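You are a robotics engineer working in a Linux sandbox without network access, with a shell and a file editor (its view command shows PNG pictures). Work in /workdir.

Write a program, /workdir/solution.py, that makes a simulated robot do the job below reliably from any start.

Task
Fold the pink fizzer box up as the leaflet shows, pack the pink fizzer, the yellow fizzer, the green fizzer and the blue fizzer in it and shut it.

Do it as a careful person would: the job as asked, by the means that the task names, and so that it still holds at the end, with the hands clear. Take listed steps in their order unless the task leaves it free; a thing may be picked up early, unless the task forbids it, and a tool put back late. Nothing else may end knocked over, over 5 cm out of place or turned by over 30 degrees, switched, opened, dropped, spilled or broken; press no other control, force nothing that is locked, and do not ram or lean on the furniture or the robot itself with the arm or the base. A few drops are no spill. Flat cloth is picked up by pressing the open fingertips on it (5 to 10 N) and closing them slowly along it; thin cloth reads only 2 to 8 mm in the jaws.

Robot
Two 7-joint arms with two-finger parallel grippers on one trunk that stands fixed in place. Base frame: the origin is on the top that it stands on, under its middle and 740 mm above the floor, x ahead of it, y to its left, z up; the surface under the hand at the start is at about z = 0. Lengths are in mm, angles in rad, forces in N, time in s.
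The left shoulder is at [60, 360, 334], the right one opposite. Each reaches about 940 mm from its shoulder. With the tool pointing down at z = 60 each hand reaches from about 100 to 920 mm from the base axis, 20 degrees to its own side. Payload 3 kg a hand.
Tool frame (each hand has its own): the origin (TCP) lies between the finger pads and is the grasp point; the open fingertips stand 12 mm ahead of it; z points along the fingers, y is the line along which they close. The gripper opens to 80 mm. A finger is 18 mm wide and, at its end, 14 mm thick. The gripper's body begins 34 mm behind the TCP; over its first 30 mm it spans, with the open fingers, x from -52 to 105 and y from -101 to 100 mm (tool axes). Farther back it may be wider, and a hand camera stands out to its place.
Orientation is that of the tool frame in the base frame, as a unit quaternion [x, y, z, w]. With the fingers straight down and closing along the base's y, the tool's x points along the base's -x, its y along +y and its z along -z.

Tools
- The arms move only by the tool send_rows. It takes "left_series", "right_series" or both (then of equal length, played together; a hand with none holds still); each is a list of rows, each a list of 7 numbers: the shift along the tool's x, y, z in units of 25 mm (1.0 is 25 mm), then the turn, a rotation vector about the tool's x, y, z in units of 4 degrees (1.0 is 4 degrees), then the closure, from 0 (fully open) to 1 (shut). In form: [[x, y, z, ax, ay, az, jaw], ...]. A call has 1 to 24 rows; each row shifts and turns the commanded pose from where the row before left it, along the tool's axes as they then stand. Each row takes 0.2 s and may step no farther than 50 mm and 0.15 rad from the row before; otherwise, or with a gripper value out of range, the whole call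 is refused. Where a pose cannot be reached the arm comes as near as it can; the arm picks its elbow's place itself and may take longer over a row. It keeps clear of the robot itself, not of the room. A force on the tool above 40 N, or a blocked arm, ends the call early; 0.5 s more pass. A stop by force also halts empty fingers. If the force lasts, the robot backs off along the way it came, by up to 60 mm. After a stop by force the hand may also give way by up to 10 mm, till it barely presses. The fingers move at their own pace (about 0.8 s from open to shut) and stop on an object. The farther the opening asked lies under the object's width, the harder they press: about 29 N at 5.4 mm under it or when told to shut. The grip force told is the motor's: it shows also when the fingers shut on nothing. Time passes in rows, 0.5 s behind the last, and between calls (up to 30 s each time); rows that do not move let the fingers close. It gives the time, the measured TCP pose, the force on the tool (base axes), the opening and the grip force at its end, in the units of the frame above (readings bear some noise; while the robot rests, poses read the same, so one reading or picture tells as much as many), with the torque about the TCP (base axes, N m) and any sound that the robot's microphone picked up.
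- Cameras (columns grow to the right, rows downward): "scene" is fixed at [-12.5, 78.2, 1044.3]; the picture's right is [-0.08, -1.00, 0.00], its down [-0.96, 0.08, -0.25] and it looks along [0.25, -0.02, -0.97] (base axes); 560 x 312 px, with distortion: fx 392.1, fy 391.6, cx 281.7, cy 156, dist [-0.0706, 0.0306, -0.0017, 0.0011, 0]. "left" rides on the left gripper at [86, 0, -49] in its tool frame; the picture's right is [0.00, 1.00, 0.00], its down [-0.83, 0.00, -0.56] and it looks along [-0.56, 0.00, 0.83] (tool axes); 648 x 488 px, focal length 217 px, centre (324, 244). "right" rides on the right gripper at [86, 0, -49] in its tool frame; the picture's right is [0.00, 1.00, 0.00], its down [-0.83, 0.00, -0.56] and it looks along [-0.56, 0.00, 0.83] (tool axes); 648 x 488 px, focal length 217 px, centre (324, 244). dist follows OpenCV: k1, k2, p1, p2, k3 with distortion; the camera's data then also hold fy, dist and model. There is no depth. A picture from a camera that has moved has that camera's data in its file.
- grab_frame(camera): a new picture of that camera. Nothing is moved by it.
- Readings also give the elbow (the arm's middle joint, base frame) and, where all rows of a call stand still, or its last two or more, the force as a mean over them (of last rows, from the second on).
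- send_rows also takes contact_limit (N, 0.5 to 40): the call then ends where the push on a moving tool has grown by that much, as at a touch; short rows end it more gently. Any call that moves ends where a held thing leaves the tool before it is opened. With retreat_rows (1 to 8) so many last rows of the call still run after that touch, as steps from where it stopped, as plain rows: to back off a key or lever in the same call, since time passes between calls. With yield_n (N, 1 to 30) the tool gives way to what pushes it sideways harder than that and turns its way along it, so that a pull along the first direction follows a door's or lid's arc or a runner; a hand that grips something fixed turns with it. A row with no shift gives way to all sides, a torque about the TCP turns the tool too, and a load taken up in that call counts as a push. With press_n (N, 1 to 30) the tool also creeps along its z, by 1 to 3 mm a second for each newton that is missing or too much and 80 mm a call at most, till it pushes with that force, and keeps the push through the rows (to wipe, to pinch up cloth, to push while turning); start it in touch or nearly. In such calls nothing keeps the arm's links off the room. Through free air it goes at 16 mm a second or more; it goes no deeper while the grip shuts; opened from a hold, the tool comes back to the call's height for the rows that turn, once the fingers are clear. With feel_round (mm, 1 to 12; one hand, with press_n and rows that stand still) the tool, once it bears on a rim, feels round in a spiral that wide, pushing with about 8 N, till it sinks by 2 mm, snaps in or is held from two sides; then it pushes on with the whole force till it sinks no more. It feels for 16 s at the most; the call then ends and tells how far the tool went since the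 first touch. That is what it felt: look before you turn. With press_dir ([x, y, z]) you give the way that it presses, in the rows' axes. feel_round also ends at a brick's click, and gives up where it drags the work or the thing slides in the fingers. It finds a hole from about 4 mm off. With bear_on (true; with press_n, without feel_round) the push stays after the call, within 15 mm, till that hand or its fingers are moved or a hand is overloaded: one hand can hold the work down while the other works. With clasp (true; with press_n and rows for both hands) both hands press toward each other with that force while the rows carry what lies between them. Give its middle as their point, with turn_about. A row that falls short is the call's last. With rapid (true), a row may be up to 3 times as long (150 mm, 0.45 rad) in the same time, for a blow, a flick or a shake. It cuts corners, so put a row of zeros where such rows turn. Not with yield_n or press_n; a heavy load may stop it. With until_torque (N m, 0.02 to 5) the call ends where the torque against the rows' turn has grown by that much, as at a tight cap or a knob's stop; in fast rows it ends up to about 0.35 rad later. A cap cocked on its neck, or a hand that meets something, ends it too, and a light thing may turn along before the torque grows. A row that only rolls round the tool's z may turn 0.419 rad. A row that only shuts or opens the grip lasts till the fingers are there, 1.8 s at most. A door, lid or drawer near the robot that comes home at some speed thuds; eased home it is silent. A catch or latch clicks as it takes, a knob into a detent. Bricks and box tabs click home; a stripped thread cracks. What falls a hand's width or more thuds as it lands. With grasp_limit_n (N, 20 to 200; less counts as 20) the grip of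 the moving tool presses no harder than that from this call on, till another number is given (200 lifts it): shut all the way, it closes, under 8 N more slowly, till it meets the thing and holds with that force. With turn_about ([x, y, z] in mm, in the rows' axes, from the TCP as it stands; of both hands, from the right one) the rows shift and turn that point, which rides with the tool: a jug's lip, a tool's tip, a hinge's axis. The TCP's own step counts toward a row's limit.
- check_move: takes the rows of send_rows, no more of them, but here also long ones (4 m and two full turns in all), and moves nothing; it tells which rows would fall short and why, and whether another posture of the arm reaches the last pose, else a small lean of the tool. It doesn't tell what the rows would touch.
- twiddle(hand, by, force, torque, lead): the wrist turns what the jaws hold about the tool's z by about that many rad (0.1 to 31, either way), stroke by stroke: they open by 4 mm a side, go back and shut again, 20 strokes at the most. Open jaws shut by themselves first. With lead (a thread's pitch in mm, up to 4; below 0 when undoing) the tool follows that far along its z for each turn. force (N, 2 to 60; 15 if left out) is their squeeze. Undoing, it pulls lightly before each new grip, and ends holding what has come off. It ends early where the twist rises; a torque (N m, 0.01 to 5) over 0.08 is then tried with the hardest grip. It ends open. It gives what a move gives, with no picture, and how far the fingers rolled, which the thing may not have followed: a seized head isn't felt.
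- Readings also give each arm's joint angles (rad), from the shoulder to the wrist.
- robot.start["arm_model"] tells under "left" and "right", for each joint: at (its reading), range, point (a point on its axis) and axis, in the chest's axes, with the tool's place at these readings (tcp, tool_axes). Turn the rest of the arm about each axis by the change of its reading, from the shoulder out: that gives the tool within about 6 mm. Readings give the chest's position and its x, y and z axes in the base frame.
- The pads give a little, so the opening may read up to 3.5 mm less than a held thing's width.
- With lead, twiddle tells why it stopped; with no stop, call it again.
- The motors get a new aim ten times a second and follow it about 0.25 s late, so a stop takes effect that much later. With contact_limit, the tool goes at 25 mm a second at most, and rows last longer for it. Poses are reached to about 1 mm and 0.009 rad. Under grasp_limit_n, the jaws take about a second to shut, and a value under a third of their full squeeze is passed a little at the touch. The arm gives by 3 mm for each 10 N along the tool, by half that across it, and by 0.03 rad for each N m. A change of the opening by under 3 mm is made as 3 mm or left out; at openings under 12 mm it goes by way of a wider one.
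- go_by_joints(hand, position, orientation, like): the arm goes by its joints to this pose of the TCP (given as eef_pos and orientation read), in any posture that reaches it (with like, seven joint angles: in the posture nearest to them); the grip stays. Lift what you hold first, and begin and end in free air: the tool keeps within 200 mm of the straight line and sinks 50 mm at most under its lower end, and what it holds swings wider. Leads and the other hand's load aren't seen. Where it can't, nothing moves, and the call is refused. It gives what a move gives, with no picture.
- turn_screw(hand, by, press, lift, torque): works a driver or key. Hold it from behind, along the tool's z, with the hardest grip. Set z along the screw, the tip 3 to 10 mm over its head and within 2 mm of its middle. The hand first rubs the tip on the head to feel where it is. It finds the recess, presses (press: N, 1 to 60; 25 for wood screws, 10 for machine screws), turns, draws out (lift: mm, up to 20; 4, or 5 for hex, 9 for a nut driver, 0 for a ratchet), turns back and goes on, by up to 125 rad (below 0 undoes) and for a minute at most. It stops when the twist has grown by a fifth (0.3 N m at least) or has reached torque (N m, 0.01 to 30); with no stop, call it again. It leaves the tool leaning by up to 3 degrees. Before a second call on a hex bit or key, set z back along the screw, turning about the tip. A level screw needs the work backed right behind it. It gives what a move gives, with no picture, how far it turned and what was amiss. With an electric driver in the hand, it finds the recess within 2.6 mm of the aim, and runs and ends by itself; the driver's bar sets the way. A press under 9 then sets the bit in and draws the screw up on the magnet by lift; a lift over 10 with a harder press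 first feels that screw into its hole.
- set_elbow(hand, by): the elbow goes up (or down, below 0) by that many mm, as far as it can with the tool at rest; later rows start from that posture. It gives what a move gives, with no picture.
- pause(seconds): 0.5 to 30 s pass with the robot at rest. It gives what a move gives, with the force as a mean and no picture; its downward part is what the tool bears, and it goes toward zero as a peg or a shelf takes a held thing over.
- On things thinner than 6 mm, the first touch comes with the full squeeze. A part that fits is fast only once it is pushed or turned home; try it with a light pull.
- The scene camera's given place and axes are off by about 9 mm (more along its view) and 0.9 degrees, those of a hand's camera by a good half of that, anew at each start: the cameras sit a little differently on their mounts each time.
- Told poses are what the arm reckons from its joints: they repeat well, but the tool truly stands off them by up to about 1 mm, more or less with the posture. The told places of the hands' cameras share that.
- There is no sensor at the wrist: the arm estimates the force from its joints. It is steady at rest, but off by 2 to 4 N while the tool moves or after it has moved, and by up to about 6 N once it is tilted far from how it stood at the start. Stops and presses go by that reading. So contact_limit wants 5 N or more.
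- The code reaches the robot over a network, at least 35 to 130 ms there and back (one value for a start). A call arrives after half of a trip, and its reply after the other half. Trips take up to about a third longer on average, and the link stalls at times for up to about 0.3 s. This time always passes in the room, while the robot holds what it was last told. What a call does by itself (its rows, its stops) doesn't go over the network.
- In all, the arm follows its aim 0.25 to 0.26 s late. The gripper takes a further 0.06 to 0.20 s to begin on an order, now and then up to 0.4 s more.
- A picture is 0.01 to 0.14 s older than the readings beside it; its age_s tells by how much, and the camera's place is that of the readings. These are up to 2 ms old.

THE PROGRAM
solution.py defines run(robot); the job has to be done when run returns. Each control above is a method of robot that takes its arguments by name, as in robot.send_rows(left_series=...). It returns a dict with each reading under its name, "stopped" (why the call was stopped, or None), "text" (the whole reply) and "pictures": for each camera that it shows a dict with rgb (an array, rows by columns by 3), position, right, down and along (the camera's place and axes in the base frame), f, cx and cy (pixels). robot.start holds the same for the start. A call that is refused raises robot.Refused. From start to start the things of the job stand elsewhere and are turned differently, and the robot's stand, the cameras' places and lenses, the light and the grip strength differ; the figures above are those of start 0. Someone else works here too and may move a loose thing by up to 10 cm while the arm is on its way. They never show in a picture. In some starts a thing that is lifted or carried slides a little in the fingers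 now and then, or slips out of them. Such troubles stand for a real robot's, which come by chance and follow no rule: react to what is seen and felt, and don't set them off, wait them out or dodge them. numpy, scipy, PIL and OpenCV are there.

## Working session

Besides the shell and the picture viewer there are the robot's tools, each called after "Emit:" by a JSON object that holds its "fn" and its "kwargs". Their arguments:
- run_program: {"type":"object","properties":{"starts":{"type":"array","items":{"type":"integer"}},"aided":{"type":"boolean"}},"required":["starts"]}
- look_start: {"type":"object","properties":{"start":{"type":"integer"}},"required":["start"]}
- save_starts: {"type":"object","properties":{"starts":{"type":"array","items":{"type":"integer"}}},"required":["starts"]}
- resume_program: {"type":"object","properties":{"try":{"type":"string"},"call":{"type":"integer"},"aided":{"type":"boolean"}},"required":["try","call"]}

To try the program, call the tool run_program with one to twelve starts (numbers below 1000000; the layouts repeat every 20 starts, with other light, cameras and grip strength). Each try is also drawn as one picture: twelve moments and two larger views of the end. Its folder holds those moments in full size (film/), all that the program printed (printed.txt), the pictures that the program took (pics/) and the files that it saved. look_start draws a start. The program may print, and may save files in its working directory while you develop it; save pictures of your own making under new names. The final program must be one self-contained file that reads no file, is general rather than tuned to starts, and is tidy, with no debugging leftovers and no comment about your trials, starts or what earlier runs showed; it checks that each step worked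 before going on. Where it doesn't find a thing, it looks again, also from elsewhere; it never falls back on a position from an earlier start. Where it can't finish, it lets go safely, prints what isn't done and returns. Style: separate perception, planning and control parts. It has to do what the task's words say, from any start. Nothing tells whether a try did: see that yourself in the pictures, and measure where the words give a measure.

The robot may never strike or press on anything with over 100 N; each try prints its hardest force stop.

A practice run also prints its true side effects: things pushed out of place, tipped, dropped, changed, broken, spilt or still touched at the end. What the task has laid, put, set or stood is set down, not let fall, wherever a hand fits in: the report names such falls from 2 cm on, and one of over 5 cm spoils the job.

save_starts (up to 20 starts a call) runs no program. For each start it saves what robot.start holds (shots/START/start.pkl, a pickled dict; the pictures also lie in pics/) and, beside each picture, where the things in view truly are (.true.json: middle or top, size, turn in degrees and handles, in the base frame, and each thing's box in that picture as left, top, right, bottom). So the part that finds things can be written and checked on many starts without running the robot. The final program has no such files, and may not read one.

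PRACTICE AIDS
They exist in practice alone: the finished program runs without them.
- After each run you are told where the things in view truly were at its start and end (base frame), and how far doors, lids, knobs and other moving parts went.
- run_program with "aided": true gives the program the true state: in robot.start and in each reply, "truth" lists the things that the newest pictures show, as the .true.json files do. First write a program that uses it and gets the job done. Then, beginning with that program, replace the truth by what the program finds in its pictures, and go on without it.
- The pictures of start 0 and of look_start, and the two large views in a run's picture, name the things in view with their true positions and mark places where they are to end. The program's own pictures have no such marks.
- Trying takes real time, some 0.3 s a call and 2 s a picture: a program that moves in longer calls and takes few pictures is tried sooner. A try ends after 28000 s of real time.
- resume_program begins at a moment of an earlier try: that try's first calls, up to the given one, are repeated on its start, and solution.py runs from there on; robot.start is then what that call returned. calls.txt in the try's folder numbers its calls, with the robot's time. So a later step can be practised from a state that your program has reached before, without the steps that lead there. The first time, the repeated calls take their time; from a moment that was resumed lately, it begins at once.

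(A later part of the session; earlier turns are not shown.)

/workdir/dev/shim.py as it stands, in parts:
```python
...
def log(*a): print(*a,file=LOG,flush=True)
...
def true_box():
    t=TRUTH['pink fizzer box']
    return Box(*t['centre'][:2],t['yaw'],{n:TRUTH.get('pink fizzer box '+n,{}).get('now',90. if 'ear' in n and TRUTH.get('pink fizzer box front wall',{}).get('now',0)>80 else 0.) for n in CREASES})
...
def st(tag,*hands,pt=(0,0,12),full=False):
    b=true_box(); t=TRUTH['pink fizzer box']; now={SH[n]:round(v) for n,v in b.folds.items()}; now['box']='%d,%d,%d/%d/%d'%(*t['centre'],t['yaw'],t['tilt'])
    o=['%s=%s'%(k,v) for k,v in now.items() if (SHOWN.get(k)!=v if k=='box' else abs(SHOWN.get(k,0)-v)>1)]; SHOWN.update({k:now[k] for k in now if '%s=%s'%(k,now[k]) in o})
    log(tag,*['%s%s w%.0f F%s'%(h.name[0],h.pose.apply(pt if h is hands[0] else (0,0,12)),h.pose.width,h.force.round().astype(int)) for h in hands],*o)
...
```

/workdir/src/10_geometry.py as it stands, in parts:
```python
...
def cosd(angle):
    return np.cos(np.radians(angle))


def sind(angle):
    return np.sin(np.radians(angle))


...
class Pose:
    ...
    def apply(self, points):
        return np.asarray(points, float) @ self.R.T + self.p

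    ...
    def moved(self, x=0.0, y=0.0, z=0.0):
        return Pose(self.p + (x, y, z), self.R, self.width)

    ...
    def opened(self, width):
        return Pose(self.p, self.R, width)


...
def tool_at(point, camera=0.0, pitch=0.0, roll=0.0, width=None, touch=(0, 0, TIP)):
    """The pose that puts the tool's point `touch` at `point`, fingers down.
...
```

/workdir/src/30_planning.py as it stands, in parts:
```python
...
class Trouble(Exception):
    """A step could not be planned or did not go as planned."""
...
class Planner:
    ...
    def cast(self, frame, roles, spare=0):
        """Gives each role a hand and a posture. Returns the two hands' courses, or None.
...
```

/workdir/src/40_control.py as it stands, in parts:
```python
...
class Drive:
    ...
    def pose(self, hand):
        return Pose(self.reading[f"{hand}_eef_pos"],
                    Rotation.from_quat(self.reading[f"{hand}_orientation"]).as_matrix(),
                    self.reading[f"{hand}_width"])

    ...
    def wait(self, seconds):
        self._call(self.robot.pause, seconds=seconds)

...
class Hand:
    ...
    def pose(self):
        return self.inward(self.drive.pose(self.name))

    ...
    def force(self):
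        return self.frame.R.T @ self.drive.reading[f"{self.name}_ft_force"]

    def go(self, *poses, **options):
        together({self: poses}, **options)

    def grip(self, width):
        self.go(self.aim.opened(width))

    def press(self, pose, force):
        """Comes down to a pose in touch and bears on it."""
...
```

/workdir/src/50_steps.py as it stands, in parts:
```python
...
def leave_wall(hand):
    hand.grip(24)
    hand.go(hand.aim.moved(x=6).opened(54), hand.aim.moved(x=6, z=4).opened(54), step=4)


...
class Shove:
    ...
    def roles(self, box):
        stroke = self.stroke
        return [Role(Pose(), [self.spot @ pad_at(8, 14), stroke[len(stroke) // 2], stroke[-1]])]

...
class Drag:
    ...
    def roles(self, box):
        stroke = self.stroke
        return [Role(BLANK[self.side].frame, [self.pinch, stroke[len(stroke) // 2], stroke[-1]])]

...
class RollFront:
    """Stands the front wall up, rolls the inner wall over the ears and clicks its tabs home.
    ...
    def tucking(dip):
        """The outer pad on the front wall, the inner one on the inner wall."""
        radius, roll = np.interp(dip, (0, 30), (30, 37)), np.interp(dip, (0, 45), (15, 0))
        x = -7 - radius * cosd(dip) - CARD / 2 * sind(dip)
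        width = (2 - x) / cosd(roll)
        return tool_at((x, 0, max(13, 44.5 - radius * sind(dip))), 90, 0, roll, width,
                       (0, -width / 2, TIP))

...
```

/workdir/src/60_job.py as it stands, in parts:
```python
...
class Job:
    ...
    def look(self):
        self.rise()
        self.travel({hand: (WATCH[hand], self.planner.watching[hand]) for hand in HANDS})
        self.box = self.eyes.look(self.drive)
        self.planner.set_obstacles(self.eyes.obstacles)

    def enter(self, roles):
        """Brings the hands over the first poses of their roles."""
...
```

```bash
cd /workdir && cat src/50_steps.py
```

```text
# ======================================================================================
# The steps. Each tells whether it is done, gives the hands' roles and plays them.
# Poses are in the frame of a crease: x along the flat panel, z up.
# ======================================================================================

SETTING_TIME = 9.0      # s; a fold that is held this long springs back less


def pad_at(x, z, roll=3.0, width=WIDE):
    """The outer finger's pad at a point, facing the crease."""
    return tool_at((x, 0, z), 90, 0, roll, width, (0, width / 2, TIP))


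def back_at(x, z, roll=0.0, width=WIDE):
    """The inner finger's back at a point, facing the crease."""
    return tool_at((x, 0, z), 90, 0, roll, width, (0, -width / 2 - FINGER, TIP))


def flanks_at(x, z, lean=14.0, width=60.0):
    """The flanks of both fingertips at a point, facing the crease."""
    return tool_at((x, 0, z), 0, lean, 0, width, (-9, 0, TIP - 2.5))


ON_LID = Role(BLANK["lid"].frame, [tool_at((82, 0, CARD), width=WIDE)],
              manners((0, 90, 180, 270), (-18, 18)))
ON_INNER_WALL = Role(BLANK["inner wall"].frame, [tool_at((27, 0, CARD), width=WIDE)],
                     manners(leans=(-18, 18)))
ON_WALL_TOP = Role(BLANK["front wall"].frame,
                   [tool_at((-3.5, 0, HEIGHT), 0, 40, 0, WIDE, (6.5, 0, TIP))], manners([0]))


def pinch_at(y, pitch=0.0, width=0.0):
    """Both pads on an upright wall."""
    return tool_at((0, y, 16), 90, pitch, 0, width)


def take_wall(hand, pinch):
    """Comes down astride a leaning wall and pinches it upright."""
    astride = pinch.moved(x=6).opened(54)
    hand.go(astride.raised_to(75), astride, step=20)
    hand.go(pinch.opened(16), pinch.opened(16))
    hand.grip(0)
    if not 0.5 < hand.pose.width < 6:
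        raise Trouble("the wall is not in the fingers")


def leave_wall(hand):
    hand.grip(24)
    hand.go(hand.aim.moved(x=6).opened(54), hand.aim.moved(x=6, z=4).opened(54), step=4)


@dataclass(eq=False)
class Shove:
    """Slides the flat blank along a way, with one pad against a spot of its edge."""

    spot: Pose
    way: np.ndarray
    title = "shoving the blank to where the arms have room"
    SPOTS = ([(125, y, 0) for y in (-55, -15, 20, 54)] + [(123, 88, 0), (123, -92, 0)]
             + [(112, 178, 0), (112, 220, 0), (0, 290, 90), (45, 290, 90), (0, -167, -90),
                (45, -170, -90), (99, -128, -90)])

    @classmethod
    def choices(cls):
        """For each spot, the way that the blank takes when it is pushed inward there."""
        centre, gyration, stride = np.array([0.0, 54.0, 0.0]), 145.0, 12.0
        shoves = []
        for x, y, azimuth in cls.SPOTS + [(-x, y, 180 - a) for x, y, a in cls.SPOTS if x]:
            spot = on_table(x, y, azimuth)
            inward = -heading(azimuth)
            lever = np.cross(spot.p - centre, inward)[2]
            advance = stride / (1 + (lever / gyration) ** 2)
            spin = np.degrees(advance * lever / gyration**2)
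            middle, way = centre, []
            for yaw in spin * np.arange(1, 23):
                middle = middle + turn(UP, yaw - spin / 2) @ inward * advance
                way.append([*(middle - turn(UP, yaw) @ centre)[:2], yaw])
            shoves.append(cls(spot, np.array(way)))
        return shoves

    @property
    def stroke(self):
        return [on_table(*place) @ self.spot @ pad_at(0, 1.0) for place in self.way]

    def roles(self, box):
        stroke = self.stroke
        return [Role(Pose(), [self.spot @ pad_at(8, 14), stroke[len(stroke) // 2], stroke[-1]])]

    def play(self, box, hand):
        hand.go(self.spot @ pad_at(8, 14), step=25)
        hand.go(self.spot @ pad_at(6, 1.0), step=3)
        hand.go(*self.stroke, step=7)
        st('  shoved', hand)  # DEV
        hand.go(self.stroke[-1] @ Pose((0, 5, -2)))


@dataclass(eq=False)
class Drag:
    """Slides the box along a way by one of its raised sides."""

    side: str
    way: np.ndarray
    title = "dragging the box to where the arms have room"

    @classmethod
    def choices(cls, box):
        sides = [f"{word} side" for word in HANDS if box.folds[f"{word} side"] > 50]
        shifts = np.array([shift for shift in itertools.product(range(-2, 3), repeat=3)
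                           if np.gcd.reduce(shift) == 1])
        shifts = shifts / np.linalg.norm(shifts, axis=1)[:, None] * (18, 18, 6)
        return [cls(side, np.outer(np.arange(1, 17), shift)) for side in sides for shift in shifts]

    @property
    def pinch(self):
        return pinch_at(25 if self.side == "right side" else -25)

    @property
    def stroke(self):
        frame = BLANK[self.side].frame
        return [frame.inverse() @ on_table(*place) @ frame @ self.pinch for place in self.way]

    def roles(self, box):
        stroke = self.stroke
        return [Role(BLANK[self.side].frame, [self.pinch, stroke[len(stroke) // 2], stroke[-1]])]

    def play(self, box, hand):
        take_wall(hand, self.pinch)
        hand.go(*[pose.moved(z=2) for pose in self.stroke], self.stroke[-1])
        st('  dragged', hand)  # DEV
        hand.frame = hand.frame @ self.stroke[-1] @ self.pinch.inverse()
        leave_wall(hand)


class FoldAgainstStop:
    """Folds an outer panel far over, while the other hand stops the blank's opposite edge.

    Nothing fits under a flat panel. So a pad is first pushed hard against its edge and
    draws it up by friction, while the other finger keeps the rest down. That leaves the
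    edge high enough for the pad to get behind it and to take it round the crease.
    """

    PUSH, BEAR, PRISE = 28.0, 4.0, 32.0

    def __init__(self, name, opposite, overfold, enough):
        self.name, self.opposite, self.overfold, self.enough = name, opposite, overfold, enough
        self.length = BLANK[name].length
        self.width = self.length + 12
        self.title = f"folding the {name} up"
        self.STATIONS = {"side": [(325, -170, 185), (325, 100, 0)], "wing": [(390, 30, 163)], "flap": [(390, -30, 175)]}[name.split()[-1]]

    def done(self, box):
        return box.folds[self.name] > self.enough

    def prising(self, angle, reach=0.0, level=0.0):
        """The pad against the cut edge of the panel when that is bent by `angle`."""
        rise = self.length * sind(angle)
        roll = max(np.interp(angle, (21, self.PRISE), (-6, 0)),
                   -np.degrees((rise - CARD - 1) / (self.width + FINGER)))
        return pad_at(self.length * cosd(angle) + reach, level + rise, roll, self.width)

    def folding(self, angle):
        """The pad behind the panel's edge; it is aimed deeper by what the arms give."""
        roll = np.interp(angle, (70, 135), (5, 20))
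        give = np.interp(angle, (25, 50, 125, 150), (18, 10, 7, 0))
        slope = min(90 - roll, 90) if angle < 90 - roll else angle
        x = self.length * cosd(angle) + CARD / 2 * sind(angle) - 9 * cosd(slope)
        z = self.length * sind(angle) + CARD / 2 * (1 - cosd(angle)) - 9 * sind(slope)
        return pad_at(x - give, max(z, 2.5), roll, 40)

    def stopping(self, box):
        """The other hand above its place, as a stop while prising, and while folding."""
        panel, opposite, fold = BLANK[self.name], BLANK[self.opposite], box.folds[self.opposite]
        if fold > 35:
            return [flanks_at(opposite.length * cosd(min(fold, 70)) + 14, 16),
                    flanks_at(4, 3.6, 4), flanks_at(4, 6.2)]
        span = np.linalg.norm(panel.frame.p - opposite.frame.p) + self.length + opposite.length
        edge = opposite.length * (cosd(fold) + 0.38 * sind(fold))
        place = back_at(edge + 2, 0, -1, np.clip(2 * (275 - span), 16, WIDE))
        return [place.moved(x=14, z=14), place, place]

    def roles(self, box):
        return [Role(BLANK[self.name].frame, [self.prising(0, 12, 14), self.prising(self.PRISE),
                                              self.folding(90), self.folding(self.overfold)]),
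                Role(BLANK[self.opposite].frame, self.stopping(box),
                     manners([0] if box.folds[self.opposite] > 35 else [0, 180]), hand_gap=-40)]

    def play(self, box, worker, stop):
        above, firm, leaning = self.stopping(box)
        together({worker: [self.prising(0, 12, 14)], stop: [above]}, step=20)
        stop.go(leaning.moved(x=12, z=1.5), step=3)
        if box.folds[self.name] < 5:
            stop.go(firm.moved(z=1), firm.moved(z=-1.5), step=3)
            self.prise(worker)
            stop.go(firm.moved(z=2), step=2)
            worker.go(self.prising(self.PRISE, 8, 12), step=4)
            st('  prised', worker, stop, pt=(0, self.width / 2, 12))  # DEV
        stop.go(leaning.moved(z=1), leaning.moved(z=-1), step=3)
        start = max(box.folds[self.name], 12)
        worker.go(self.folding(start).moved(x=30, z=12), self.folding(start).moved(x=26), step=4)
        worker.go(*[self.folding(angle) for angle in np.linspace(start, self.overfold, 20)], step=6)
        worker.drive.wait(SETTING_TIME)
        st('  fold', worker, stop, pt=(0, 20, 12))  # DEV
        worker.go(*[self.folding(angle) for angle in np.linspace(self.overfold, 78, 9)])
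        stop.go(above, step=8)

    def prise(self, hand):
        hand.go(self.prising(0, 8, 4), self.prising(0, 7, -1.5), step=3)
        level = hand.pose.apply((0, self.width / 2, TIP))[2]
        reach = -14.0
        for _ in range(6):
            hand.go(self.prising(0, reach, level - self.BEAR / STIFFNESS), step=1.5)
            if hand.force[0] > self.PUSH - 3:
                break
            reach -= min(8.0, 2 * (self.PUSH - hand.force[0]) / STIFFNESS)
            level -= 0.7 * (self.BEAR - hand.force[2]) / STIFFNESS
        st('  push %.0f %.1f' % (reach, level), hand, pt=(0, self.width / 2, 12))  # DEV
        hand.go(*[self.prising(angle, reach, level) for angle in np.linspace(0, self.PRISE, 11)])
        st('  up', hand, pt=(0, self.width / 2, 12))  # DEV


class FoldEar:
    """Sweeps an ear in with shut fingers, while the other hand holds the far end down."""

    STATIONS = [(335, -170, 180)]

    def __init__(self, name, hold):
        self.name, self.hold, self.title = name, hold, f"turning the {name} in"
        self.overfold, self.enough = (137, 70) if "front" in name else (145, 84)

    def done(self, box):
        return box.folds[self.name] > self.enough

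    def sweep(self, box):
        ear, poses = BLANK[self.name], []
        for angle in np.linspace(-16, self.overfold, 22):
            side = box.folds[ear.parent] + np.interp(angle, (0, 20, 60, 135), (0, 6, 4, -5))
            root = np.array([81.5 + 38 * cosd(side), 70.7, 20])
            point = root + 38 * heading(90 + angle) + 15 * heading(angle)
            poses.append(tool_at(point * (*np.sign(ear.crease), 1), width=0))
        return poses

    def roles(self, box):
        sweep = self.sweep(box)
        return [Role(Pose(), sweep[::7], manners((0, 90, 180, 270))), self.hold]

    def play(self, box, worker, holder):
        holder.press(*self.hold.keys, 22)
        sweep = self.sweep(box)
        worker.go(sweep[0].raised_to(75), *sweep, step=25)
        worker.drive.wait(SETTING_TIME)
        st('  ear', worker, holder)  # DEV
        worker.go(*sweep[:10:-2])


class RaiseFront:
    """One hand tilts the blank by a side, so that the other gets under the front's edge."""

    title = "raising the front wall"
    STRIP, LIFT = 92.0, 24.0
    STATIONS = [(335, -170, 180)]

    def __init__(self, word):
        self.side, self.sign = f"{word} side", 1 if word == "right" else -1

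    def done(self, box):
        return box.folds["front wall"] > 14

    def under(self, angle):
        return flanks_at(self.STRIP * cosd(angle) - 8, max(9.5, self.STRIP * sind(angle) - 9),
                         20, 10).moved(y=52 * self.sign)

    def roles(self, box):
        return [Role(BLANK["front wall"].frame, [self.under(0).moved(x=20), self.under(70)]),
                Role(BLANK[self.side].frame, [pinch_at(45 * self.sign, 8 * self.sign)])]

    def play(self, box, worker, holder):
        pinch = self.roles(box)[1].keys[0]
        take_wall(holder, pinch)
        st('  pinched', holder)  # DEV
        together({holder: [pinch.moved(z=self.LIFT)], worker: [self.under(0).moved(x=22, z=12)]},
                 step=12)
        worker.go(self.under(0).moved(x=18), self.under(0), step=4)
        st('  under', worker, holder)  # DEV
        together({holder: [pinch], worker: [self.under(20)]}, step=4)
        st('  lowered', worker, holder)  # DEV
        worker.go(*[self.under(angle) for angle in range(20, 71, 5)])
        st('  raised', worker, holder)  # DEV
        worker.go(*[self.under(angle).moved(x=10) for angle in range(70, 19, -10)])
        leave_wall(holder)


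class RollFront:
    """Stands the front wall up, rolls the inner wall over the ears and clicks its tabs home.

    The other hand keeps one side upright, or else the ears would stand too high.
    """

    title = "rolling the front wall over"
    STRIP = 92.0
    STATIONS = [(360, -170, 172)]

    def __init__(self, word):
        self.side, self.sign = f"{word} side", 1 if word == "right" else -1

    def done(self, box):
        return min(box.folds[name] for name in ("front wall", "wall top", "inner wall")) > 70

    def raising(self, angle):
        height = CARD / 2 + self.STRIP * sind(angle)
        return back_at(self.STRIP * cosd(angle) - 2, max(14, height - 10), 20,
                       np.interp(angle, (45, 85), (0, 44)))

    @staticmethod
    def tipping(angle):
        radius = np.interp(angle, (20, 75), (41, 36))
        return back_at(-radius * sind(angle), 45 + radius * cosd(angle), 20, 44)

    @staticmethod
    def tucking(dip):
        """The outer pad on the front wall, the inner one on the inner wall."""
        radius, roll = np.interp(dip, (0, 30), (30, 37)), np.interp(dip, (0, 45), (15, 0))
        x = -7 - radius * cosd(dip) - CARD / 2 * sind(dip)
        width = (2 - x) / cosd(roll)
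        return tool_at((x, 0, max(13, 44.5 - radius * sind(dip))), 90, 0, roll, width,
                       (0, -width / 2, TIP))

    RIDGE = tool_at((-6, 0, HEIGHT), 90, width=0)

    def roles(self, box):
        start = min(box.folds["front wall"], 80)
        return [Role(BLANK["front wall"].frame @ Pose((0, -52 * self.sign, 0)),
                     [self.raising(start).moved(x=16), self.tucking(15), self.tucking(45),
                      self.RIDGE.moved(z=14)], manners(leans=(-12, 0, 12))),
                Role(BLANK[self.side].frame, [pinch_at(45 * self.sign, 8 * self.sign)])]

    def play(self, box, worker, holder):
        start = min(box.folds["front wall"], 80)
        take_wall(holder, self.roles(box)[1].keys[0])
        worker.go(self.raising(start).moved(x=16, z=10), self.raising(start).moved(x=12), step=12)
        worker.go(*[self.raising(angle) for angle in np.arange(start, 100, 4)], step=8)
        worker.go(*[self.tipping(angle) for angle in range(20, 91, 5)], step=5)
        st('  tipped', worker, holder)  # DEV
        for dip in range(15, 91, 15):
            with suppress(Halted):
                worker.go(self.tucking(dip - 7), self.tucking(dip), step=3)
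        worker.go(self.tucking(90).opened(0))
        st('  tucked', worker)  # DEV
        worker.grip(30)
        worker.go(self.RIDGE.moved(z=14).opened(30))
        worker.grip(0)
        worker.press(self.RIDGE, 20)
        st('  pressed', worker)  # DEV
        leave_wall(holder)


def lid_point(back_wall, slope, radius):
    """A point on the lid's outside, in the frame of the back wall's crease."""
    wall = BLANK["back wall"].length
    return (wall * cosd(back_wall) + radius * cosd(slope) + CARD / 2 * sind(slope),
            wall * sind(back_wall) + radius * sind(slope) + CARD / 2 * (1 - cosd(slope)))


class RaiseBack:
    """Rears the empty box up on its back crease, while the other hand stops the lid's far end.

    Pushing on the lid instead would only fold the lid's own crease, which is much softer.
    """

    title = "folding the back wall up"
    STATIONS = [(390, -30, 175)]
    ABOVE, STOP = back_at(20, 14, -1), back_at(2, 0, -1)

    def done(self, box):
        return box.folds["back wall"] > 24

    @staticmethod
    def rearing(angle, give=None):
        """The fingertips on the front wall; they are aimed deeper by what the arms give."""
        if give is None:
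            give = np.interp(angle, (0, 15, 40, 85), (13, 19, 12, 5))
        x, _, z = turn((0, 1, 0), -angle) @ (149.5 - give, 0, 17)
        return tool_at((x - 148, 0, z + CARD / 2), 0, 5, 0, 60, (-8, 0, TIP - 1))

    def roles(self, box):
        return [Role(BLANK["front wall"].frame, [self.rearing(0, -14), self.rearing(45), self.rearing(85)]),
                Role(BLANK["lid flap"].frame, [self.ABOVE, self.STOP])]

    def play(self, box, worker, stop):
        together({worker: [self.rearing(0, -14)], stop: [self.ABOVE]}, step=20)
        stop.go(self.STOP.moved(x=12, z=1.5), self.STOP.moved(z=1), self.STOP.moved(z=-1), step=3)
        arc = [self.rearing(angle) for angle in range(0, 86, 5)]
        worker.go(arc[0], step=4)
        st('  pushed', worker, stop)  # DEV
        for i in range(0, 18, 3):  # DEV
            worker.go(*arc[i:i + 3])
            st('  tip%d' % (5 * i + 10), worker, stop)  # DEV
        worker.drive.wait(SETTING_TIME)
        st('  set', worker)  # DEV
        worker.go(*arc[::-1])
        st('  down', worker, stop)  # DEV
        stop.go(self.STOP.moved(z=2), step=2)
        together({worker: [self.rearing(0, -14)], stop: [self.ABOVE.moved(x=30)]}, step=4)


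class Shut:
    """One hand brings the lid down from behind; the other holds the box, then guides the flap in."""

    title = "shutting the lid"
    STATIONS = [(390, -190, 178)]

    def done(self, box):
        return box.folds["back wall"] + box.folds["lid"] > 174 and box.folds["lid flap"] > 70

    @staticmethod
    def pushing(box, slope):
        wall, lid = box.folds["back wall"], box.folds["lid"]
        wall = np.interp(slope, (wall + lid, max(105, wall + lid + 1)), (wall, 90))
        return back_at(*lid_point(wall, slope, np.interp(slope, (90, 150), (122, 90))), 30)

    @staticmethod
    def cupping(gape, squeeze=0.0):
        """One pad behind the back wall, the other finger on the lid."""
        return pad_at(CARD / 2 - squeeze, 36, gape + 6.5)

    @staticmethod
    def guiding(x, z):
        return flanks_at(x, z, 40, 40)

    def roles(self, box):
        slope = min(box.folds["back wall"] + box.folds["lid"], 150)
        return [Role(BLANK["back wall"].frame, [self.pushing(box, slope - 12), self.pushing(box, 135),
                                                self.cupping(24), self.cupping(0)]),
                ON_WALL_TOP]

    def play(self, box, closer, guide):
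        slope = min(box.folds["back wall"] + box.folds["lid"], 150)
        guide.press(*ON_WALL_TOP.keys, 20)
        closer.go(*[self.pushing(box, angle) for angle in np.arange(slope - 12, 116, 6)], step=20)
        st('  over', closer, guide)  # DEV
        for angle in (122, 129, 136, 143):
            closer.go(self.pushing(box, angle), step=5)
            st('  lid%d' % angle, closer)  # DEV
        guide.go(ON_WALL_TOP.keys[0].moved(z=5), self.guiding(25, 70), step=8)
        for gape in (30, 25, 21):
            closer.go(self.cupping(gape), step=4)
            st('  gape%d' % gape, closer)  # DEV
        together({guide: [self.guiding(5, 74), self.guiding(-18, 67)], closer: [self.cupping(21), self.cupping(21, 3)]}, step=3)
        st('  flap', closer, guide)  # DEV
        together({guide: [self.guiding(-18, 61)], closer: [self.cupping(17, 3)]}, step=2)
        for gape in (13, 9):
            closer.go(self.cupping(gape, 3), step=1.5)
            st('  gape%d' % gape, closer, guide)  # DEV
        guide.go(self.guiding(8, 61), self.guiding(8, 38), self.guiding(-1, 38), step=6)
        for gape in (4, 0, -4):
            closer.go(self.cupping(gape, 5), step=1.5)
            st('  gape%d' % gape, closer, guide)  # DEV
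        together({guide: [self.guiding(15, 45)], closer: [self.cupping(4, -8).moved(z=5)]}, step=3)
        st('  free', closer, guide)  # DEV
```

```bash
cd /workdir && for f in dev/shim.py dev/f0.py dev/f1.py dev/f2.py dev/tail.py dev/mk dev/rs dev/lg dev/lgs dev/env.py dev/mont.py; do echo "--- $f"; cat $f; done; ls runs | tail -20
```

```text
--- dev/shim.py
# ---------------------------------------------------------------- development only
import pickle, time, traceback
np.set_printoptions(precision=1,suppress=True,linewidth=200)
LOG=open('log.txt','w')
def log(*a): print(*a,file=LOG,flush=True)
SH={'left side':'Ls','right side':'Rs','left front ear':'LFe','right front ear':'RFe','left back ear':'LBe','right back ear':'RBe','front wall':'fw','wall top':'wt','inner wall':'iw','back wall':'bw','lid':'lid','left lid wing':'Lw','right lid wing':'Rw','lid flap':'fl'}
CALLS=[]; NC=[0]; TRUTH={}; LOOKS=[]; SHOWN={}
def note(r):
    for t in r.get('truth',[]): TRUTH[t['name']]=t
def true_box():
    t=TRUTH['pink fizzer box']
    return Box(*t['centre'][:2],t['yaw'],{n:TRUTH.get('pink fizzer box '+n,{}).get('now',90. if 'ear' in n and TRUTH.get('pink fizzer box front wall',{}).get('now',0)>80 else 0.) for n in CREASES})
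def true_obstacles(T):
    P=[np.array([(730,y,z) for y in range(-700,700,25) for z in range(0,600,25)],float)]
    for n,t in T.items():
        if n.startswith('pink fizzer box') or 'size' not in t: continue
        a,b,h=t['size']; F=on_table(*t['centre'][:2],t['yaw']); h=t['foot_top_z'][1]
        X,Y=[v.ravel() for v in np.meshgrid(np.linspace(-a/2,a/2,int(a/15)+2),np.linspace(-b/2,b/2,41 if h>200 else int(b/15)+2))]
        P.append(F.apply(np.c_[X,Y,h*(1-abs(Y)/(b/2)) if h>200 else h+0*X]))
    c=(576,-122) if T.get('fizzer tray',{'centre':[0,0]})['centre'][1]>480 else (605,-370)
    P+=[np.array(_ring((*c,z),r)) for r,z in((105,10),(80,35),(45,50))]
    return np.vstack(P)
def st(tag,*hands,pt=(0,0,12),full=False):
    b=true_box(); t=TRUTH['pink fizzer box']; now={SH[n]:round(v) for n,v in b.folds.items()}; now['box']='%d,%d,%d/%d/%d'%(*t['centre'],t['yaw'],t['tilt'])
    o=['%s=%s'%(k,v) for k,v in now.items() if (SHOWN.get(k)!=v if k=='box' else abs(SHOWN.get(k,0)-v)>1)]; SHOWN.update({k:now[k] for k in now if '%s=%s'%(k,now[k]) in o})
    log(tag,*['%s%s w%.0f F%s'%(h.name[0],h.pose.apply(pt if h is hands[0] else (0,0,12)),h.pose.width,h.force.round().astype(int)) for h in hands],*o)
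_call=Drive._call
def call(s,control,**kw):
    NC[0]+=1
    try: _call(s,control,**kw)
    except Halted as e: log('   HALT n=%d'%NC[0],str(e)[:90]); raise
    finally:
        note(s.reading); CALLS.append((('rows' if 'left_series' in kw or 'right_series' in kw else 'other'),kw,s.postures(),{h:(s.pose(h).p,s.pose(h).R) for h in HANDS}))
        for l in s.reading.get('text','').split('\n'):
            if not l.startswith(('left_','right_','chest','time_s','left joints','right joints','stops so','stopped in')): log('   !',l.replace(' out of reach, approached as far as the arm can','')[:130])
Drive._call=call
def picture(s,c):
    NC[0]+=1; r=s.robot.grab_frame(camera=c); note(r); return r['pictures'][c]
Drive.picture=picture
class TrueEyes:
    def __init__(s,start): note(start)
    def look(s,drive):
        pics={c:{k:v for k,v in drive.picture(c).items() if k!='rgb'} for c in HANDS}
        LOOKS.append(dict(pics=pics,truth=dict(TRUTH),reading={k:v for k,v in drive.reading.items() if k not in('pictures','truth','text')})); pickle.dump(LOOKS,open('looks.pkl','wb'))
        s.obstacles=true_obstacles(TRUTH); st('look t=%.0f n=%d'%(drive.reading['time_s'],NC[0]),full=True)
        return true_box()
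if 'Eyes' not in globals(): Eyes=TrueEyes
def jq(job):
    q=job.drive.postures(); A=job.planner.arms; S={h:A[h].spheres(q[h]) for h in HANDS}
    log('   gap %.0f'%arm_gaps(*S.values()),*['%s m%.2f room %.0f'%(h[0],A[h].margin(q[h]),job.planner.clearance(S[h])) for h in HANDS])
def mn(m):
    y=m.R[:,1]; return 'abcd'[round(np.degrees(np.arctan2(-y[0],y[1]))/90)%4]+('' if m.R[2,2]>.99 else '+-'[int(m.R[2,0]>0)])
--- dev/f0.py
def do(job,steps,n=2):
    m=16
    while steps:=[s for s in steps if not s.done(job.box)]:
        if not n or not m: return False
        t=time.time(); step=job.next_move(steps); n-=step in steps; m-=1
        log('==',step.title,'%.1fs'%(time.time()-t),step.way[-1] if hasattr(step,'way') else '')
        try:
            hands=job.enter(step.roles(job.box)); log('   cast',*[h.name[0]+mn(h.manner) for h in hands]); jq(job)
            step.play(job.box,*hands)
        except Trouble as e: log('   TROUBLE',str(e)[:40]); job.let_go()
        job.look()
    return True
--- dev/f1.py
def stages():
    F=FoldAgainstStop
    return [[F('right side','left side',148,78),F('left side','right side',148,78)],[FoldEar(e,h) for e in CREASES if 'ear' in e for h in(ON_INNER_WALL,ON_LID)['front' in e:]],[RaiseFront('left'),RaiseFront('right')],[RollFront('left'),RollFront('right')],
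      [F('right lid wing','left lid wing',161,87),F('left lid wing','right lid wing',161,87),F('lid flap','front wall',164,93)],[RaiseBack()],[Shut()]]
def run(robot):
    job=Job(robot); job.look()
    for s in stages()[:UPTO]:
        if not do(job,s,len(s)+2): break
UPTO=6
--- dev/f2.py
def run(robot):
    job=Job(robot); job.look()
    F=FoldAgainstStop; s=job.next_move([F('right side','left side',148,78),F('left side','right side',148,78)])
    w,stop=job.enter(s.roles(job.box)); above,firm,_=s.stopping(job.box); L=s.length
    together({w:[pad_at(L+12,14)],stop:[above]},step=20)
    stop.go(firm.moved(x=12,z=1.5),firm.moved(z=1),firm.moved(z=-1.5),step=3)
    def show(W):
        p=w.pose.apply((0,W/2,TIP)); roll=np.degrees(np.arcsin(-w.pose.R[2,1]))
        return '(x%.1f z%.1f r%.1f F%d,%d a%.1f)'%(p[0],p[2],roll,w.force[0],w.force[2],true_box().folds[s.name])
    for W,clr,reach,parts in ((80,0,-22,[(2,4,5)]),(80,0,-22,[(2,4,6),(4,2.5)]),(80,0,-22,[(2,4,6,7),(7,)*20,(5,3.5)]),(80,0,-22,[(2,4,6,8,10),(10,)*20,(7,4)]),(55.5,0,-26,[(2,4,6),(8,10),(7,4)]),(55.5,0,-26,[(2,4,6),(8,10),(12,14,16),(18,20,22)])):
        def pr(rise,x,z):
            return pad_at(np.sqrt(L*L-rise*rise)+x,z+rise,max(-6,-np.degrees((rise-CARD-clr)/(W+14*(rise>CARD+clr)))),W)
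        w.go(pr(0,8,4),pr(0,8,4),pr(0,7,-1.5),step=3); o=[show(W)]
        level=w.pose.apply((0,W/2,TIP))[2]-1
        w.go(pr(0,reach,level-1.5),step=1.5); o.append(show(W))
        for part in parts:
            w.go(*[pr(rise,reach,level) for rise in part]); o.append(show(W))
        stop.go(firm.moved(z=.5),step=2); w.go(pr(part[-1],8,level+2),step=2); stop.go(firm.moved(z=-1.5),step=2)
        log(W,clr,reach,*o,show(W))
--- dev/tail.py
_run=run
def run(robot):
    try: _run(robot)
    except Exception: log(''.join(traceback.format_exc().splitlines(True)[-5:]))
    pickle.dump(CALLS,open('calls.pkl','wb'))
--- dev/mk
cat src/[1-6]*.py dev/shim.py dev/f0.py dev/$1.py dev/tail.py > solution.py; python3 -m py_compile solution.py
--- dev/rs
# usage: sh dev/rs <file> <try> <call>: builds solution.py with the truth known at that moment
sh dev/mk $1; python3 - $2 $3 >> solution.py <<'P'
import pickle,sys,glob
d=glob.glob('runs/%s*'%sys.argv[1])[0]; t=[float(l.split()[1]) for l in open(d+'/calls.txt') if l.split()[0]==sys.argv[2]][0]
L=min(pickle.load(open(d+'/looks.pkl','rb')),key=lambda l:abs(l['reading']['time_s']-t))
print('TRUTH.update(%r)'%L['truth'])
P
--- dev/lg
cut -c1-220 $(ls -d runs/* | tail -1)/log.txt
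--- dev/lgs
n=$(ls -d runs/* | tail -1 | cut -c6-8); for d in runs/${n}_*; do echo "#### $d"; grep -v -E "^   (gap|slide)|${1:-XXXX}" $d/log.txt | cut -c1-170; done
--- dev/env.py
import glob,sys,os,pickle
os.environ['OPENBLAS_NUM_THREADS']='1'
os.chdir('/workdir'); sys.path.insert(0,'dev')
exec(compile(''.join(open(f).read() for f in sorted(glob.glob('src/[1-6]*.py')))+open('dev/shim.py').read().replace("open('log.txt','w')","sys.stdout"),'solution.py','exec'))
from lay import layout
def start(s): return pickle.load(open(f'shots/{s}/start.pkl','rb'))
def world(s):
    T=layout(s); P=Planner(start(s)); P.set_obstacles(true_obstacles(T)); t=T['pink fizzer box']
    return P,Box(*t['centre'][:2],t['yaw'])
class W:
    def __init__(s,st,f={}): s.st,s.f=st if isinstance(st,list) else [st],f
    def ok(s,P,b):
        b=b.folded(s.f); return any(P.cast(b.frame,t.roles(b),SP[0]) for t in s.st)
def fmap(P,b,steps,fds,xs=range(480,239,-30),ys=range(90,-241,-30)):
    from multiprocessing import Pool
    global _cell
    FL=Floor(P.obstacles.data,b)
    def _cell(a):
        c=replace(b,x=a[0],y=a[2],yaw=a[1]+90)
        return '.' if FL.room[FL.cells(c.place)]<15 else '%x'%sum(2**i for i,s in enumerate(steps) if s.ok(P,c))
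    with Pool(2) as p:
        for x in xs: print(x,*[''.join(p.map(_cell,[(x,fd,y) for y in ys])) for fd in fds])
def desc(c):
    return '--' if not c else '%s%s,%s/%d'%(c[0].hand[0],mn(c[0].manner),mn(c[1].manner),arm_gaps(c[0].spheres[2:],c[1].spheres[2:]).min())
def explain(P,b,roles): return [[len(P.courses(h,[b.frame@r.frame@k for k in r.keys],r.manners)) for h in HANDS] for r in roles]
SP=[2]
--- dev/mont.py
import sys,cv2,numpy as np,glob,os
def mont(files,cols=3,w=560,out='w/a.png',flip=True):
    ims=[]
    for f in files:
        m=cv2.imread(f)
        if flip and ('left' in os.path.basename(f) or 'right' in os.path.basename(f)): m=m[::-1,::-1].copy()
        m=cv2.resize(m,(w,int(m.shape[0]*w/m.shape[1])),interpolation=cv2.INTER_AREA if w<m.shape[1] else cv2.INTER_CUBIC)
        cv2.putText(m,os.path.basename(f)[:-4],(4,16),0,0.5,(0,255,255),1); ims.append(m)
    rows=[]
    for i in range(0,len(ims),cols):
        r=ims[i:i+cols]; h=max(m.shape[0] for m in r)
        r=[np.pad(m,((0,h-m.shape[0]),(0,0),(0,0))) for m in r]+[np.zeros((h,w,3),np.uint8)]*(cols-len(r))
        rows.append(np.hstack(r))
    cv2.imwrite(out,np.vstack(rows))
if __name__=='__main__':
    mont(sys.argv[3:],int(sys.argv[1]),int(sys.argv[2]))
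069_start13
070_start13
071_start13
072_start13
073_start13
074_start13
075_start13
076_start13
077_start13
078_start13
079_start13
080_start13
081_start13
082_start13
082_start7
083_start13
083_start7
084_start7
085_start7
086_start7
```

```bash
cd /workdir && ls runs/068_start13 && tail -30 runs/068_start13/log.txt | cut -c1-200; grep -n "rolling" -A14 runs/083_start13/log.txt | cut -c1-200 | head -40
```

```text
calls.txt
film
film.png
log.txt
pics
printed.txt
solution.py
[1.993, 0.806, -0.932, 2.079, 0.974, 0.778, -2.796] [1.077, 0.503, -0.688, 2.527, 1.285, 0.445, -2.257]
   gap 10 l m0.85 room 15 r m0.51 room inf
z1 l[-8.2 -0.1 47.3] w0 F[-2  1 -1] fw=90 wt=77 iw=102 Rs=88 RFe=90 RBe=72 Ls=90 LFe=90 LBe=74 box=388,-209,2/175/0
['stopped', 'text', 'time_s', 'stops so far', 'truth', 'pictures'] False
   ! heard: click, click
z-2 l[-8.6 -0.1 45.5] w0 F[-1  3  4] wt=81 iw=98
['stopped', 'text', 'time_s', 'heard', 'stops so far', 'truth', 'pictures'] True
z-5 l[-9.3 -0.1 45.1] w0 F[ 0  4 10]
['stopped', 'text', 'time_s', 'stops so far', 'truth', 'pictures'] False
z-8 l[-9.3 -0.3 45.3] w0 F[ 0  4 16] wt=84 iw=95
['stopped', 'text', 'time_s', 'stops so far', 'truth', 'pictures'] False
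z-10 l[-9.4 -0.3 45. ] w0 F[ 1  5 20]
['stopped', 'text', 'time_s', 'stops so far', 'truth', 'pictures'] False
up l[-8.2  0.1 58.9] w0 F[ 0  0 -2] wt=86
75:== rolling the front wall over 0.1s 
76-   cast la rc
77-   gap 141 l m0.39 room inf r m0.46 room 96
78-  tipped l[-3.8  0.3 35.9] w45 F[-1  0  4] r[  0.1 -44.8  16.6] w3 F[-1  0 -1] fw=90 wt=86 iw=11 Rs=90 RFe=102 Ls=90 LFe=90 box=372,-194,2/-179/0
79-   HALT n=219 stopped in row 2 (left hand): the held thing left the tool; the commanded pose is now the 
80-   HALT n=220 stopped in row 3 (left hand): the held thing left the tool; the commanded pose is now the 
81-  tucked l[-5.   0.  15.9] w13 F[-1 -1  4] wt=72 iw=99 Rs=88 RFe=91 box=373,-193,1/-179/0
82-  pressed l[-6.9  0.3 47.4] w0 F[ 4  5 16] wt=70 iw=108 box=373,-194,2/-179/0
83-look t=471 n=236 Ls=88 box=373,-193,2/-179/0
84-== folding the lid flap up 0.0s 
85-   cast rc la
86-   gap 203 l m0.65 room inf r m0.14 room inf
87-  push -22 0.2 r[21.2  2.2  1.5] w50 F[26  1  1] box=373,-182,2/-179/0
88-  up r[ 8.1  0.6 19.3] w47 F[-1  0 -1] fw=56 wt=54 iw=61 fl=10 RFe=84 LFe=86 box=374,-214,2/-179/0
89-  prised r[37.   0.2 31. ] w47 F[ 0 -1 -2] l[12.9  0.8  2.8] w60 F[ 1  1 -2] fw=54 Rs=85 box=374,-215,2/-179/0
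```

```bash
cd /workdir && tail -32 runs/068_start13/solution.py | cut -c1-240; for r in 067 066; do echo == $r; tail -22 runs/${r}_start13/log.txt | cut -c1-200; done; head -3 runs/068_start13/calls.txt
```

```text
    q=job.drive.postures(); A=job.planner.arms; S={h:A[h].spheres(q[h]) for h in HANDS}
    log('   gap %.0f'%arm_gaps(*S.values()),*['%s m%.2f room %.0f'%(h[0],A[h].margin(q[h]),job.planner.clearance(S[h])) for h in HANDS])
def mn(m):
    y=m.R[:,1]; return 'abcd'[round(np.degrees(np.arctan2(-y[0],y[1]))/90)%4]+('' if m.R[2,2]>.99 else '+-'[int(m.R[2,0]>0)])
def do(job,steps,n=2):
    m=10
    while steps:=[s for s in steps if not s.done(job.box)]:
        if not n or not m: return False
        t=time.time(); step=job.next_move(steps); n-=step in steps; m-=1
        log('==',step.title,'%.1fs'%(time.time()-t),step.way[-1] if hasattr(step,'way') else '')
        try:
            hands=job.enter(step.roles(job.box)); log('   cast',*[h.name[0]+mn(h.manner) for h in hands]); jq(job)
            step.play(job.box,*hands)
        except Trouble as e: log('   TROUBLE',str(e)[:40])
        job.look()
    return True
def run(robot):
    job=Job(robot); d=job.drive; d.picture('right'); box=true_box()
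    worker=Hand(d,'left',box.frame@BLANK['front wall'].frame@Pose((0,55,0)),Pose())
    d.aims['right']=d.aims['right'].opened(0)
    if worker.pose.R[1,0]<0: worker.manner=manners()[1]
    log(d.postures()['left'].tolist(),d.postures()['right'].tolist()); jq(job); a=d.aims['right'].opened(30); d.move({'right':[a]}); d.move({'right':[a.moved(y=-10,z=50),a.moved(y=-60,z=120)]})
    p=tool_at((-8,0,46),90,width=0)
    worker.go(p.moved(z=14),p.moved(z=14))
    for z in (1,-2,-5,-8,-10):
        with suppress(Halted): worker.go(p.moved(z=z),step=2)
        st('z%d'%z,worker); log([k for k in d.reading if not k.startswith(('left','right','chest'))],'click' in d.reading['text'])
    worker.go(p.moved(z=14)); st('up',worker); d.picture('left'); d.picture('right')
_run=run
def run(robot):
    try: _run(robot)
    except Exception: log(''.join(traceback.format_exc().splitlines(True)[-5:]))
== 067
   HALT out of reach
   ! left hand: row 1 (row 1: the arm would meet the other arm; short by 5.0 mm and 0.0 rad)
    try: _call(s,control,**kw)
         ~~~~~^^^^^^^^^^^^^^^^
  File "solution.py", line 639, in _call
    raise Halted(reason)
<run_path>.Halted: out of reach

== 066
start l[-2.8  1.3 57.4] w30 F[ 0  0 -2] fw=90 wt=76 iw=103 Rs=88 RFe=90 RBe=72 Ls=90 LFe=90 LBe=74 box=388,-209,2/175/0
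   HALT out of reach
   ! left hand: row 18 (row 18: the arm would meet the other arm; short by 0.0 mm and 0.087 rad)
1 3.0 s go_by_joints
2 5.7 s go_by_joints
3 5.8 s grab_frame
```

```bash
cd /workdir && python3 - <<'E'
import re
s=open('src/50_steps.py').read()
old=s[s.index("        worker.go(self.tucking(90).opened(0))\n"):s.index("def lid_point")]
new='''        leave_wall(holder)
        worker.drive.heard = ""
        for _ in range(3):
            worker.go(self.tucking(90).opened(0))
            worker.drive.wait(1.5)
            st('  tucked', worker)  # DEV
            worker.grip(30)
            worker.go(self.RIDGE.moved(z=14).opened(30))
            st('  free', worker)  # DEV
            worker.grip(0)
            worker.press(self.RIDGE, 20)
            st('  pressed', worker)  # DEV
            worker.go(self.RIDGE.moved(z=14))
            if "click" in worker.drive.heard:
                return
            worker.grip(44)
            worker.go(self.tucking(90).opened(44), step=10)
        raise Trouble("the tabs did not click home")


'''
new=new.replace('''        leave_wall(holder)
        worker.drive.heard = ""
''','''        worker.drive.heard = ""
        worker.go(self.tucking(90).opened(0))
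        leave_wall(holder)
''')
s=s.replace(old,new)
open('src/50_steps.py','w').write(s)
E
sed -i 's/^UPTO=.*/UPTO=4/' dev/f1.py; sh dev/rs f1 083_start13 206
```

```text
(no output)
```

Emit:
{"fn": "resume_program", "kwargs": {"try": "083_start13", "call": 206, "aided": true}}

```text
start 13: the program ran to its end; ended at 605 s after 120 calls; force stops 2, the hardest at 45 N; side effects: none; picture: runs/087_start13/film.png
truly, at the start (base frame, mm): pink fizzer box middle [327.0, -59.0, 2.0], turned 171.0 degrees; pink fizzer middle [332.0, 333.0, 13.0], turned 94.0 degrees; pink fizzer box inside top [327.0, -61.0, 3.0], turned 171.0 degrees; yellow fizzer middle [327.0, 409.0, 13.0], turned 94.0 degrees; green fizzer middle [256.0, 328.0, 13.0], turned 94.0 degrees; blue fizzer middle [251.0, 404.0, 13.0], turned 94.0 degrees; fizzer box leaflet middle [599.0, 249.0, 133.0], turned -88.0 degrees; pink fizzer box left front ear middle [443.0, 22.0, 2.0], turned to -0.0 degrees (shut 90.0, open 0.0); pink fizzer box left side middle [429.0, -75.0, 2.0], turned to 0.0 degrees (shut 90.0, open 0.0); pink fizzer box inner wall middle [349.0, 84.0, 2.0], turned to 0.0 degrees (shut 90.0, open 0.0); pink fizzer box wall top middle [345.0, 60.0, 2.0], turned to -0.0 degrees (shut 90.0, open 0.0); pink fizzer box front wall middle [341.0, 35.0, 2.0], turned to -0.0 degrees (shut 90.0, open 0.0); fizzer tray middle [292.0, 368.0, 6.0], turned 94.0 degrees; pink fizzer box left back ear middle [414.0, -169.0, 2.0], turned to 0.0 degrees (shut 90.0, open 0.0); pink fizzer box right front ear middle [240.0, 53.0, 2.0], turned to -0.0 degrees (shut 90.0, open 0.0); pink fizzer box back wall middle [312.0, -154.0, 2.0], turned to -0.0 degrees (shut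 90.0, open 0.0)
truly, at the end (base frame, mm): pink fizzer box middle [387.0, -114.0, 2.0], turned 152.0 degrees; pink fizzer middle [332.0, 333.0, 13.0], turned 94.0 degrees; pink fizzer box inside top [386.0, -115.0, 3.0], turned 152.0 degrees; green fizzer middle [256.0, 328.0, 13.0], turned 94.0 degrees; pink fizzer box left back ear middle [405.0, -203.0, 24.0], turned to 91.4 degrees (shut 90.0, open 0.0); pink fizzer box left side middle [459.0, -153.0, 23.0], turned to 88.2 degrees (shut 90.0, open 0.0); pink fizzer box right back ear middle [303.0, -148.0, 24.0], turned to 94.2 degrees (shut 90.0, open 0.0); pink fizzer box back wall middle [341.0, -198.0, 2.0], turned to -0.0 degrees (shut 90.0, open 0.0); pink fizzer box wall top middle [420.0, -51.0, 46.0], turned to 70.7 degrees (shut 90.0, open 0.0); pink fizzer box left lid wing middle [380.0, -325.0, 2.0], turned to 0.6 degrees (shut 90.0, open 0.0); pink fizzer box inner wall middle [418.0, -56.0, 26.0], turned to 104.1 degrees (shut 90.0, open 0.0); pink fizzer box lid middle [299.0, -278.0, 2.0], turned to -0.0 degrees (shut 90.0, open 0.0); pink fizzer box right side middle [314.0, -75.0, 23.0], turned to 88.1 degrees (shut 90.0, open 0.0); pink fizzer box front wall middle [421.0, -48.0, 23.0], turned to 89.3 degrees (shut 90.0, open 0.0); pink fizzer box right lid wing middle [215.0, -237.0, 2.0], turned to 0.5 degrees (shut 90.0, open 0.0); fizzer box leaflet middle [599.0, 249.0, 133.0], turned -88.0 degrees
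truly, parts that move: pink fizzer box left front ear turns from 90 (shut) to 0 (open) degrees: -0 at the start, -9.8 to 148.3 on the way, 89.5 at the end; pink fizzer box left side turns from 90 (shut) to 0 (open) degrees: 0 at the start, -0.1 to 140.9 on the way, 88.2 at the end; pink fizzer box inner wall turns from 90 (shut) to 0 (open) degrees: 0 at the start, 0 to 108.3 on the way, 104.1 at the end; pink fizzer box wall top turns from 90 (shut) to 0 (open) degrees: -0 at the start, -1 to 98.2 on the way, 70.7 at the end; pink fizzer box front wall turns from 90 (shut) to 0 (open) degrees: -0 at the start, -0.1 to 90.6 on the way, 89.3 at the end; pink fizzer box left back ear turns from 90 (shut) to 0 (open) degrees: 0 at the start, -10.1 to 155 on the way, 91.4 at the end; pink fizzer box right front ear turns from 90 (shut) to 0 (open) degrees: -0 at the start, -6.8 to 146.8 on the way, 89.5 at the end; pink fizzer box back wall turns from 90 (shut) to 0 (open) degrees: -0 at the start, -0.8 to 0.2 on the way, -0 at the end
```

```bash
cd /workdir && sh dev/lg
```

```text
look t=422 n=2 fw=31 Rs=76 RFe=86 RBe=95 Ls=84 LFe=88 LBe=92 box=372,-193,2/-179/0
   slide 26 8 to [ 392.6 -135.6 -252.8] in 2 tested 170 True
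== dragging the box to where the arms have room 8.9s [-72.4   0.  -48.3]
   cast rc
   gap 168 l m0.44 room inf r m0.38 room inf
  dragged r[ 26.5 -77.3  16.1] w3 F[-1  1  0] Ls=90 box=445,-192,2/133/0
look t=448 n=17 Ls=84
   slide 90 10 to [324.2 -62.5 162.5] in 1 tested 59 True
== dragging the box to where the arms have room 3.4s [177.1   0.   29.5]
   cast rc
   gap 206 l m0.44 room inf r m0.42 room 57
  dragged r[-175.    17.5   15.9] w3 F[-2  2  0] Ls=90 box=325,-63,2/162/0
look t=470 n=32 Ls=84
   slide 10 3 to [ 371.8 -109.1  152.2] in 1 tested 52 True
== dragging the box to where the arms have room 3.9s [-58.8  29.4  -9.8]
   cast la
   gap 163 l m0.93 room inf r m0.40 room inf
  dragged l[ 53.1 -67.5  15.7] w3 F[-1  0 -2] Ls=90 box=372,-108,2/152/0
look t=493 n=47 Ls=84
== folding the right side up 0.1s 
   cast lc ra
   gap 72 l m0.51 room inf r m0.63 room inf
   HALT n=55 stopped in row 22 (left hand): the force on the tool passed its limit at 45 N (the reading
   TROUBLE stopped in row 22 (left hand): the force
look t=523 n=62 fw=28 Rs=83 box=385,-114,2/152/0
== rolling the front wall over 0.1s 
   cast la rc
   gap 143 l m0.55 room 46 r m0.29 room inf
  tipped l[-3.3 -0.9 34.9] w46 F[0 1 4] r[ -0.5 -45.7  15.4] w3 F[-1 -4  1] fw=91 wt=88 iw=11 Rs=89 RFe=97 Ls=90 LFe=91
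   HALT n=75 stopped in row 2 (left hand): the held thing left the tool; the commanded pose is now the 
   HALT n=76 stopped in row 2 (left hand): the held thing left the tool; the commanded pose is now the 
  tucked l[-5.5 -1.3 17.4] w17 F[-3 -2  7] wt=81 iw=83 RFe=90 box=386,-112,1/152/0
  free l[-5.8 -0.3 60.7] w30 F[ 1  0 -3] fw=89 wt=71 iw=104 Ls=88 box=385,-116,2/152/0
  pressed l[-6.  -0.6 47.5] w0 F[ 2  6 19]
  tucked l[-3.3  0.1 13.3] w9 F[ 1  1 -1] iw=108 box=386,-115,2/152/0
  free l[-5.5  0.1 60.3] w30 F[ 0  0 -2] iw=106 box=386,-114,2/152/0
  pressed l[-6.1 -0.3 47.3] w0 F[ 2  6 18] box=386,-115,2/152/0
  tucked l[-2.7  0.1 12.1] w9 F[-1  0 -1] iw=108 box=386,-114,2/152/0
  free l[-5.3 -0.3 59.9] w30 F[-1 -1 -3] iw=104
  pressed l[-5.7 -0.2 47.4] w0 F[ 2  6 17] box=387,-114,2/152/0
   TROUBLE the tabs did not click home
look t=604 n=120
```

```bash
cd /workdir && tail -3 runs/087_start13/calls.txt; cat > dev/f2.py <<'E'
def run(robot):
    job=Job(robot); job.look()
    s=RollFront('left'); r=s.roles(job.box)
    if not job.planner.cast(job.box.frame,r): s=RollFront('right'); r=s.roles(job.box)
    w,=job.enter(r[:1])
    def show(tag):
        f=true_box().folds; a,b,c=f['front wall'],f['wall top'],f['inner wall']
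        y=-74-43*cosd(a)-7*cosd(a+b)-44.2*cosd(a+b+c); z=1.5+43*sind(a)+7*sind(a+b)+44.2*sind(a+b+c)
        log(tag,w.pose.apply((0,0,12)),'w%.1f'%w.pose.width,w.force.round(),'%.1f %.1f %.1f tab y%.2f z%.2f'%(a,b,c,y,z))
    P=lambda z,wd,x=-3.5: tool_at((x,0,z),90,width=wd)
    w.go(P(70,30),P(20,30),step=20); w.go(P(5,30),step=4); show('astride')
    w.grip(0); w.drive.wait(1); show('pinch')
    w.grip(7); w.drive.wait(1); show('w7')
    w.grip(30); show('open')
    w.go(P(13,30),step=4); w.grip(0); show('pinch13')
    for z in (10,7,4,1):
        w.go(P(z,0),step=2); show('down%d'%z)
    w.go(w.pose.opened(0)); w.grip(30); show('open')
    w.go(s.RIDGE.moved(z=14).opened(30)); w.grip(0); w.press(s.RIDGE,20); show('press')
    w.go(s.RIDGE.moved(z=14)); show('up')
E
sh dev/rs f2 087_start13 326
```

```text
324 604.4 s go_by_joints
325 604.4 s grab_frame
326 604.5 s grab_frame
```

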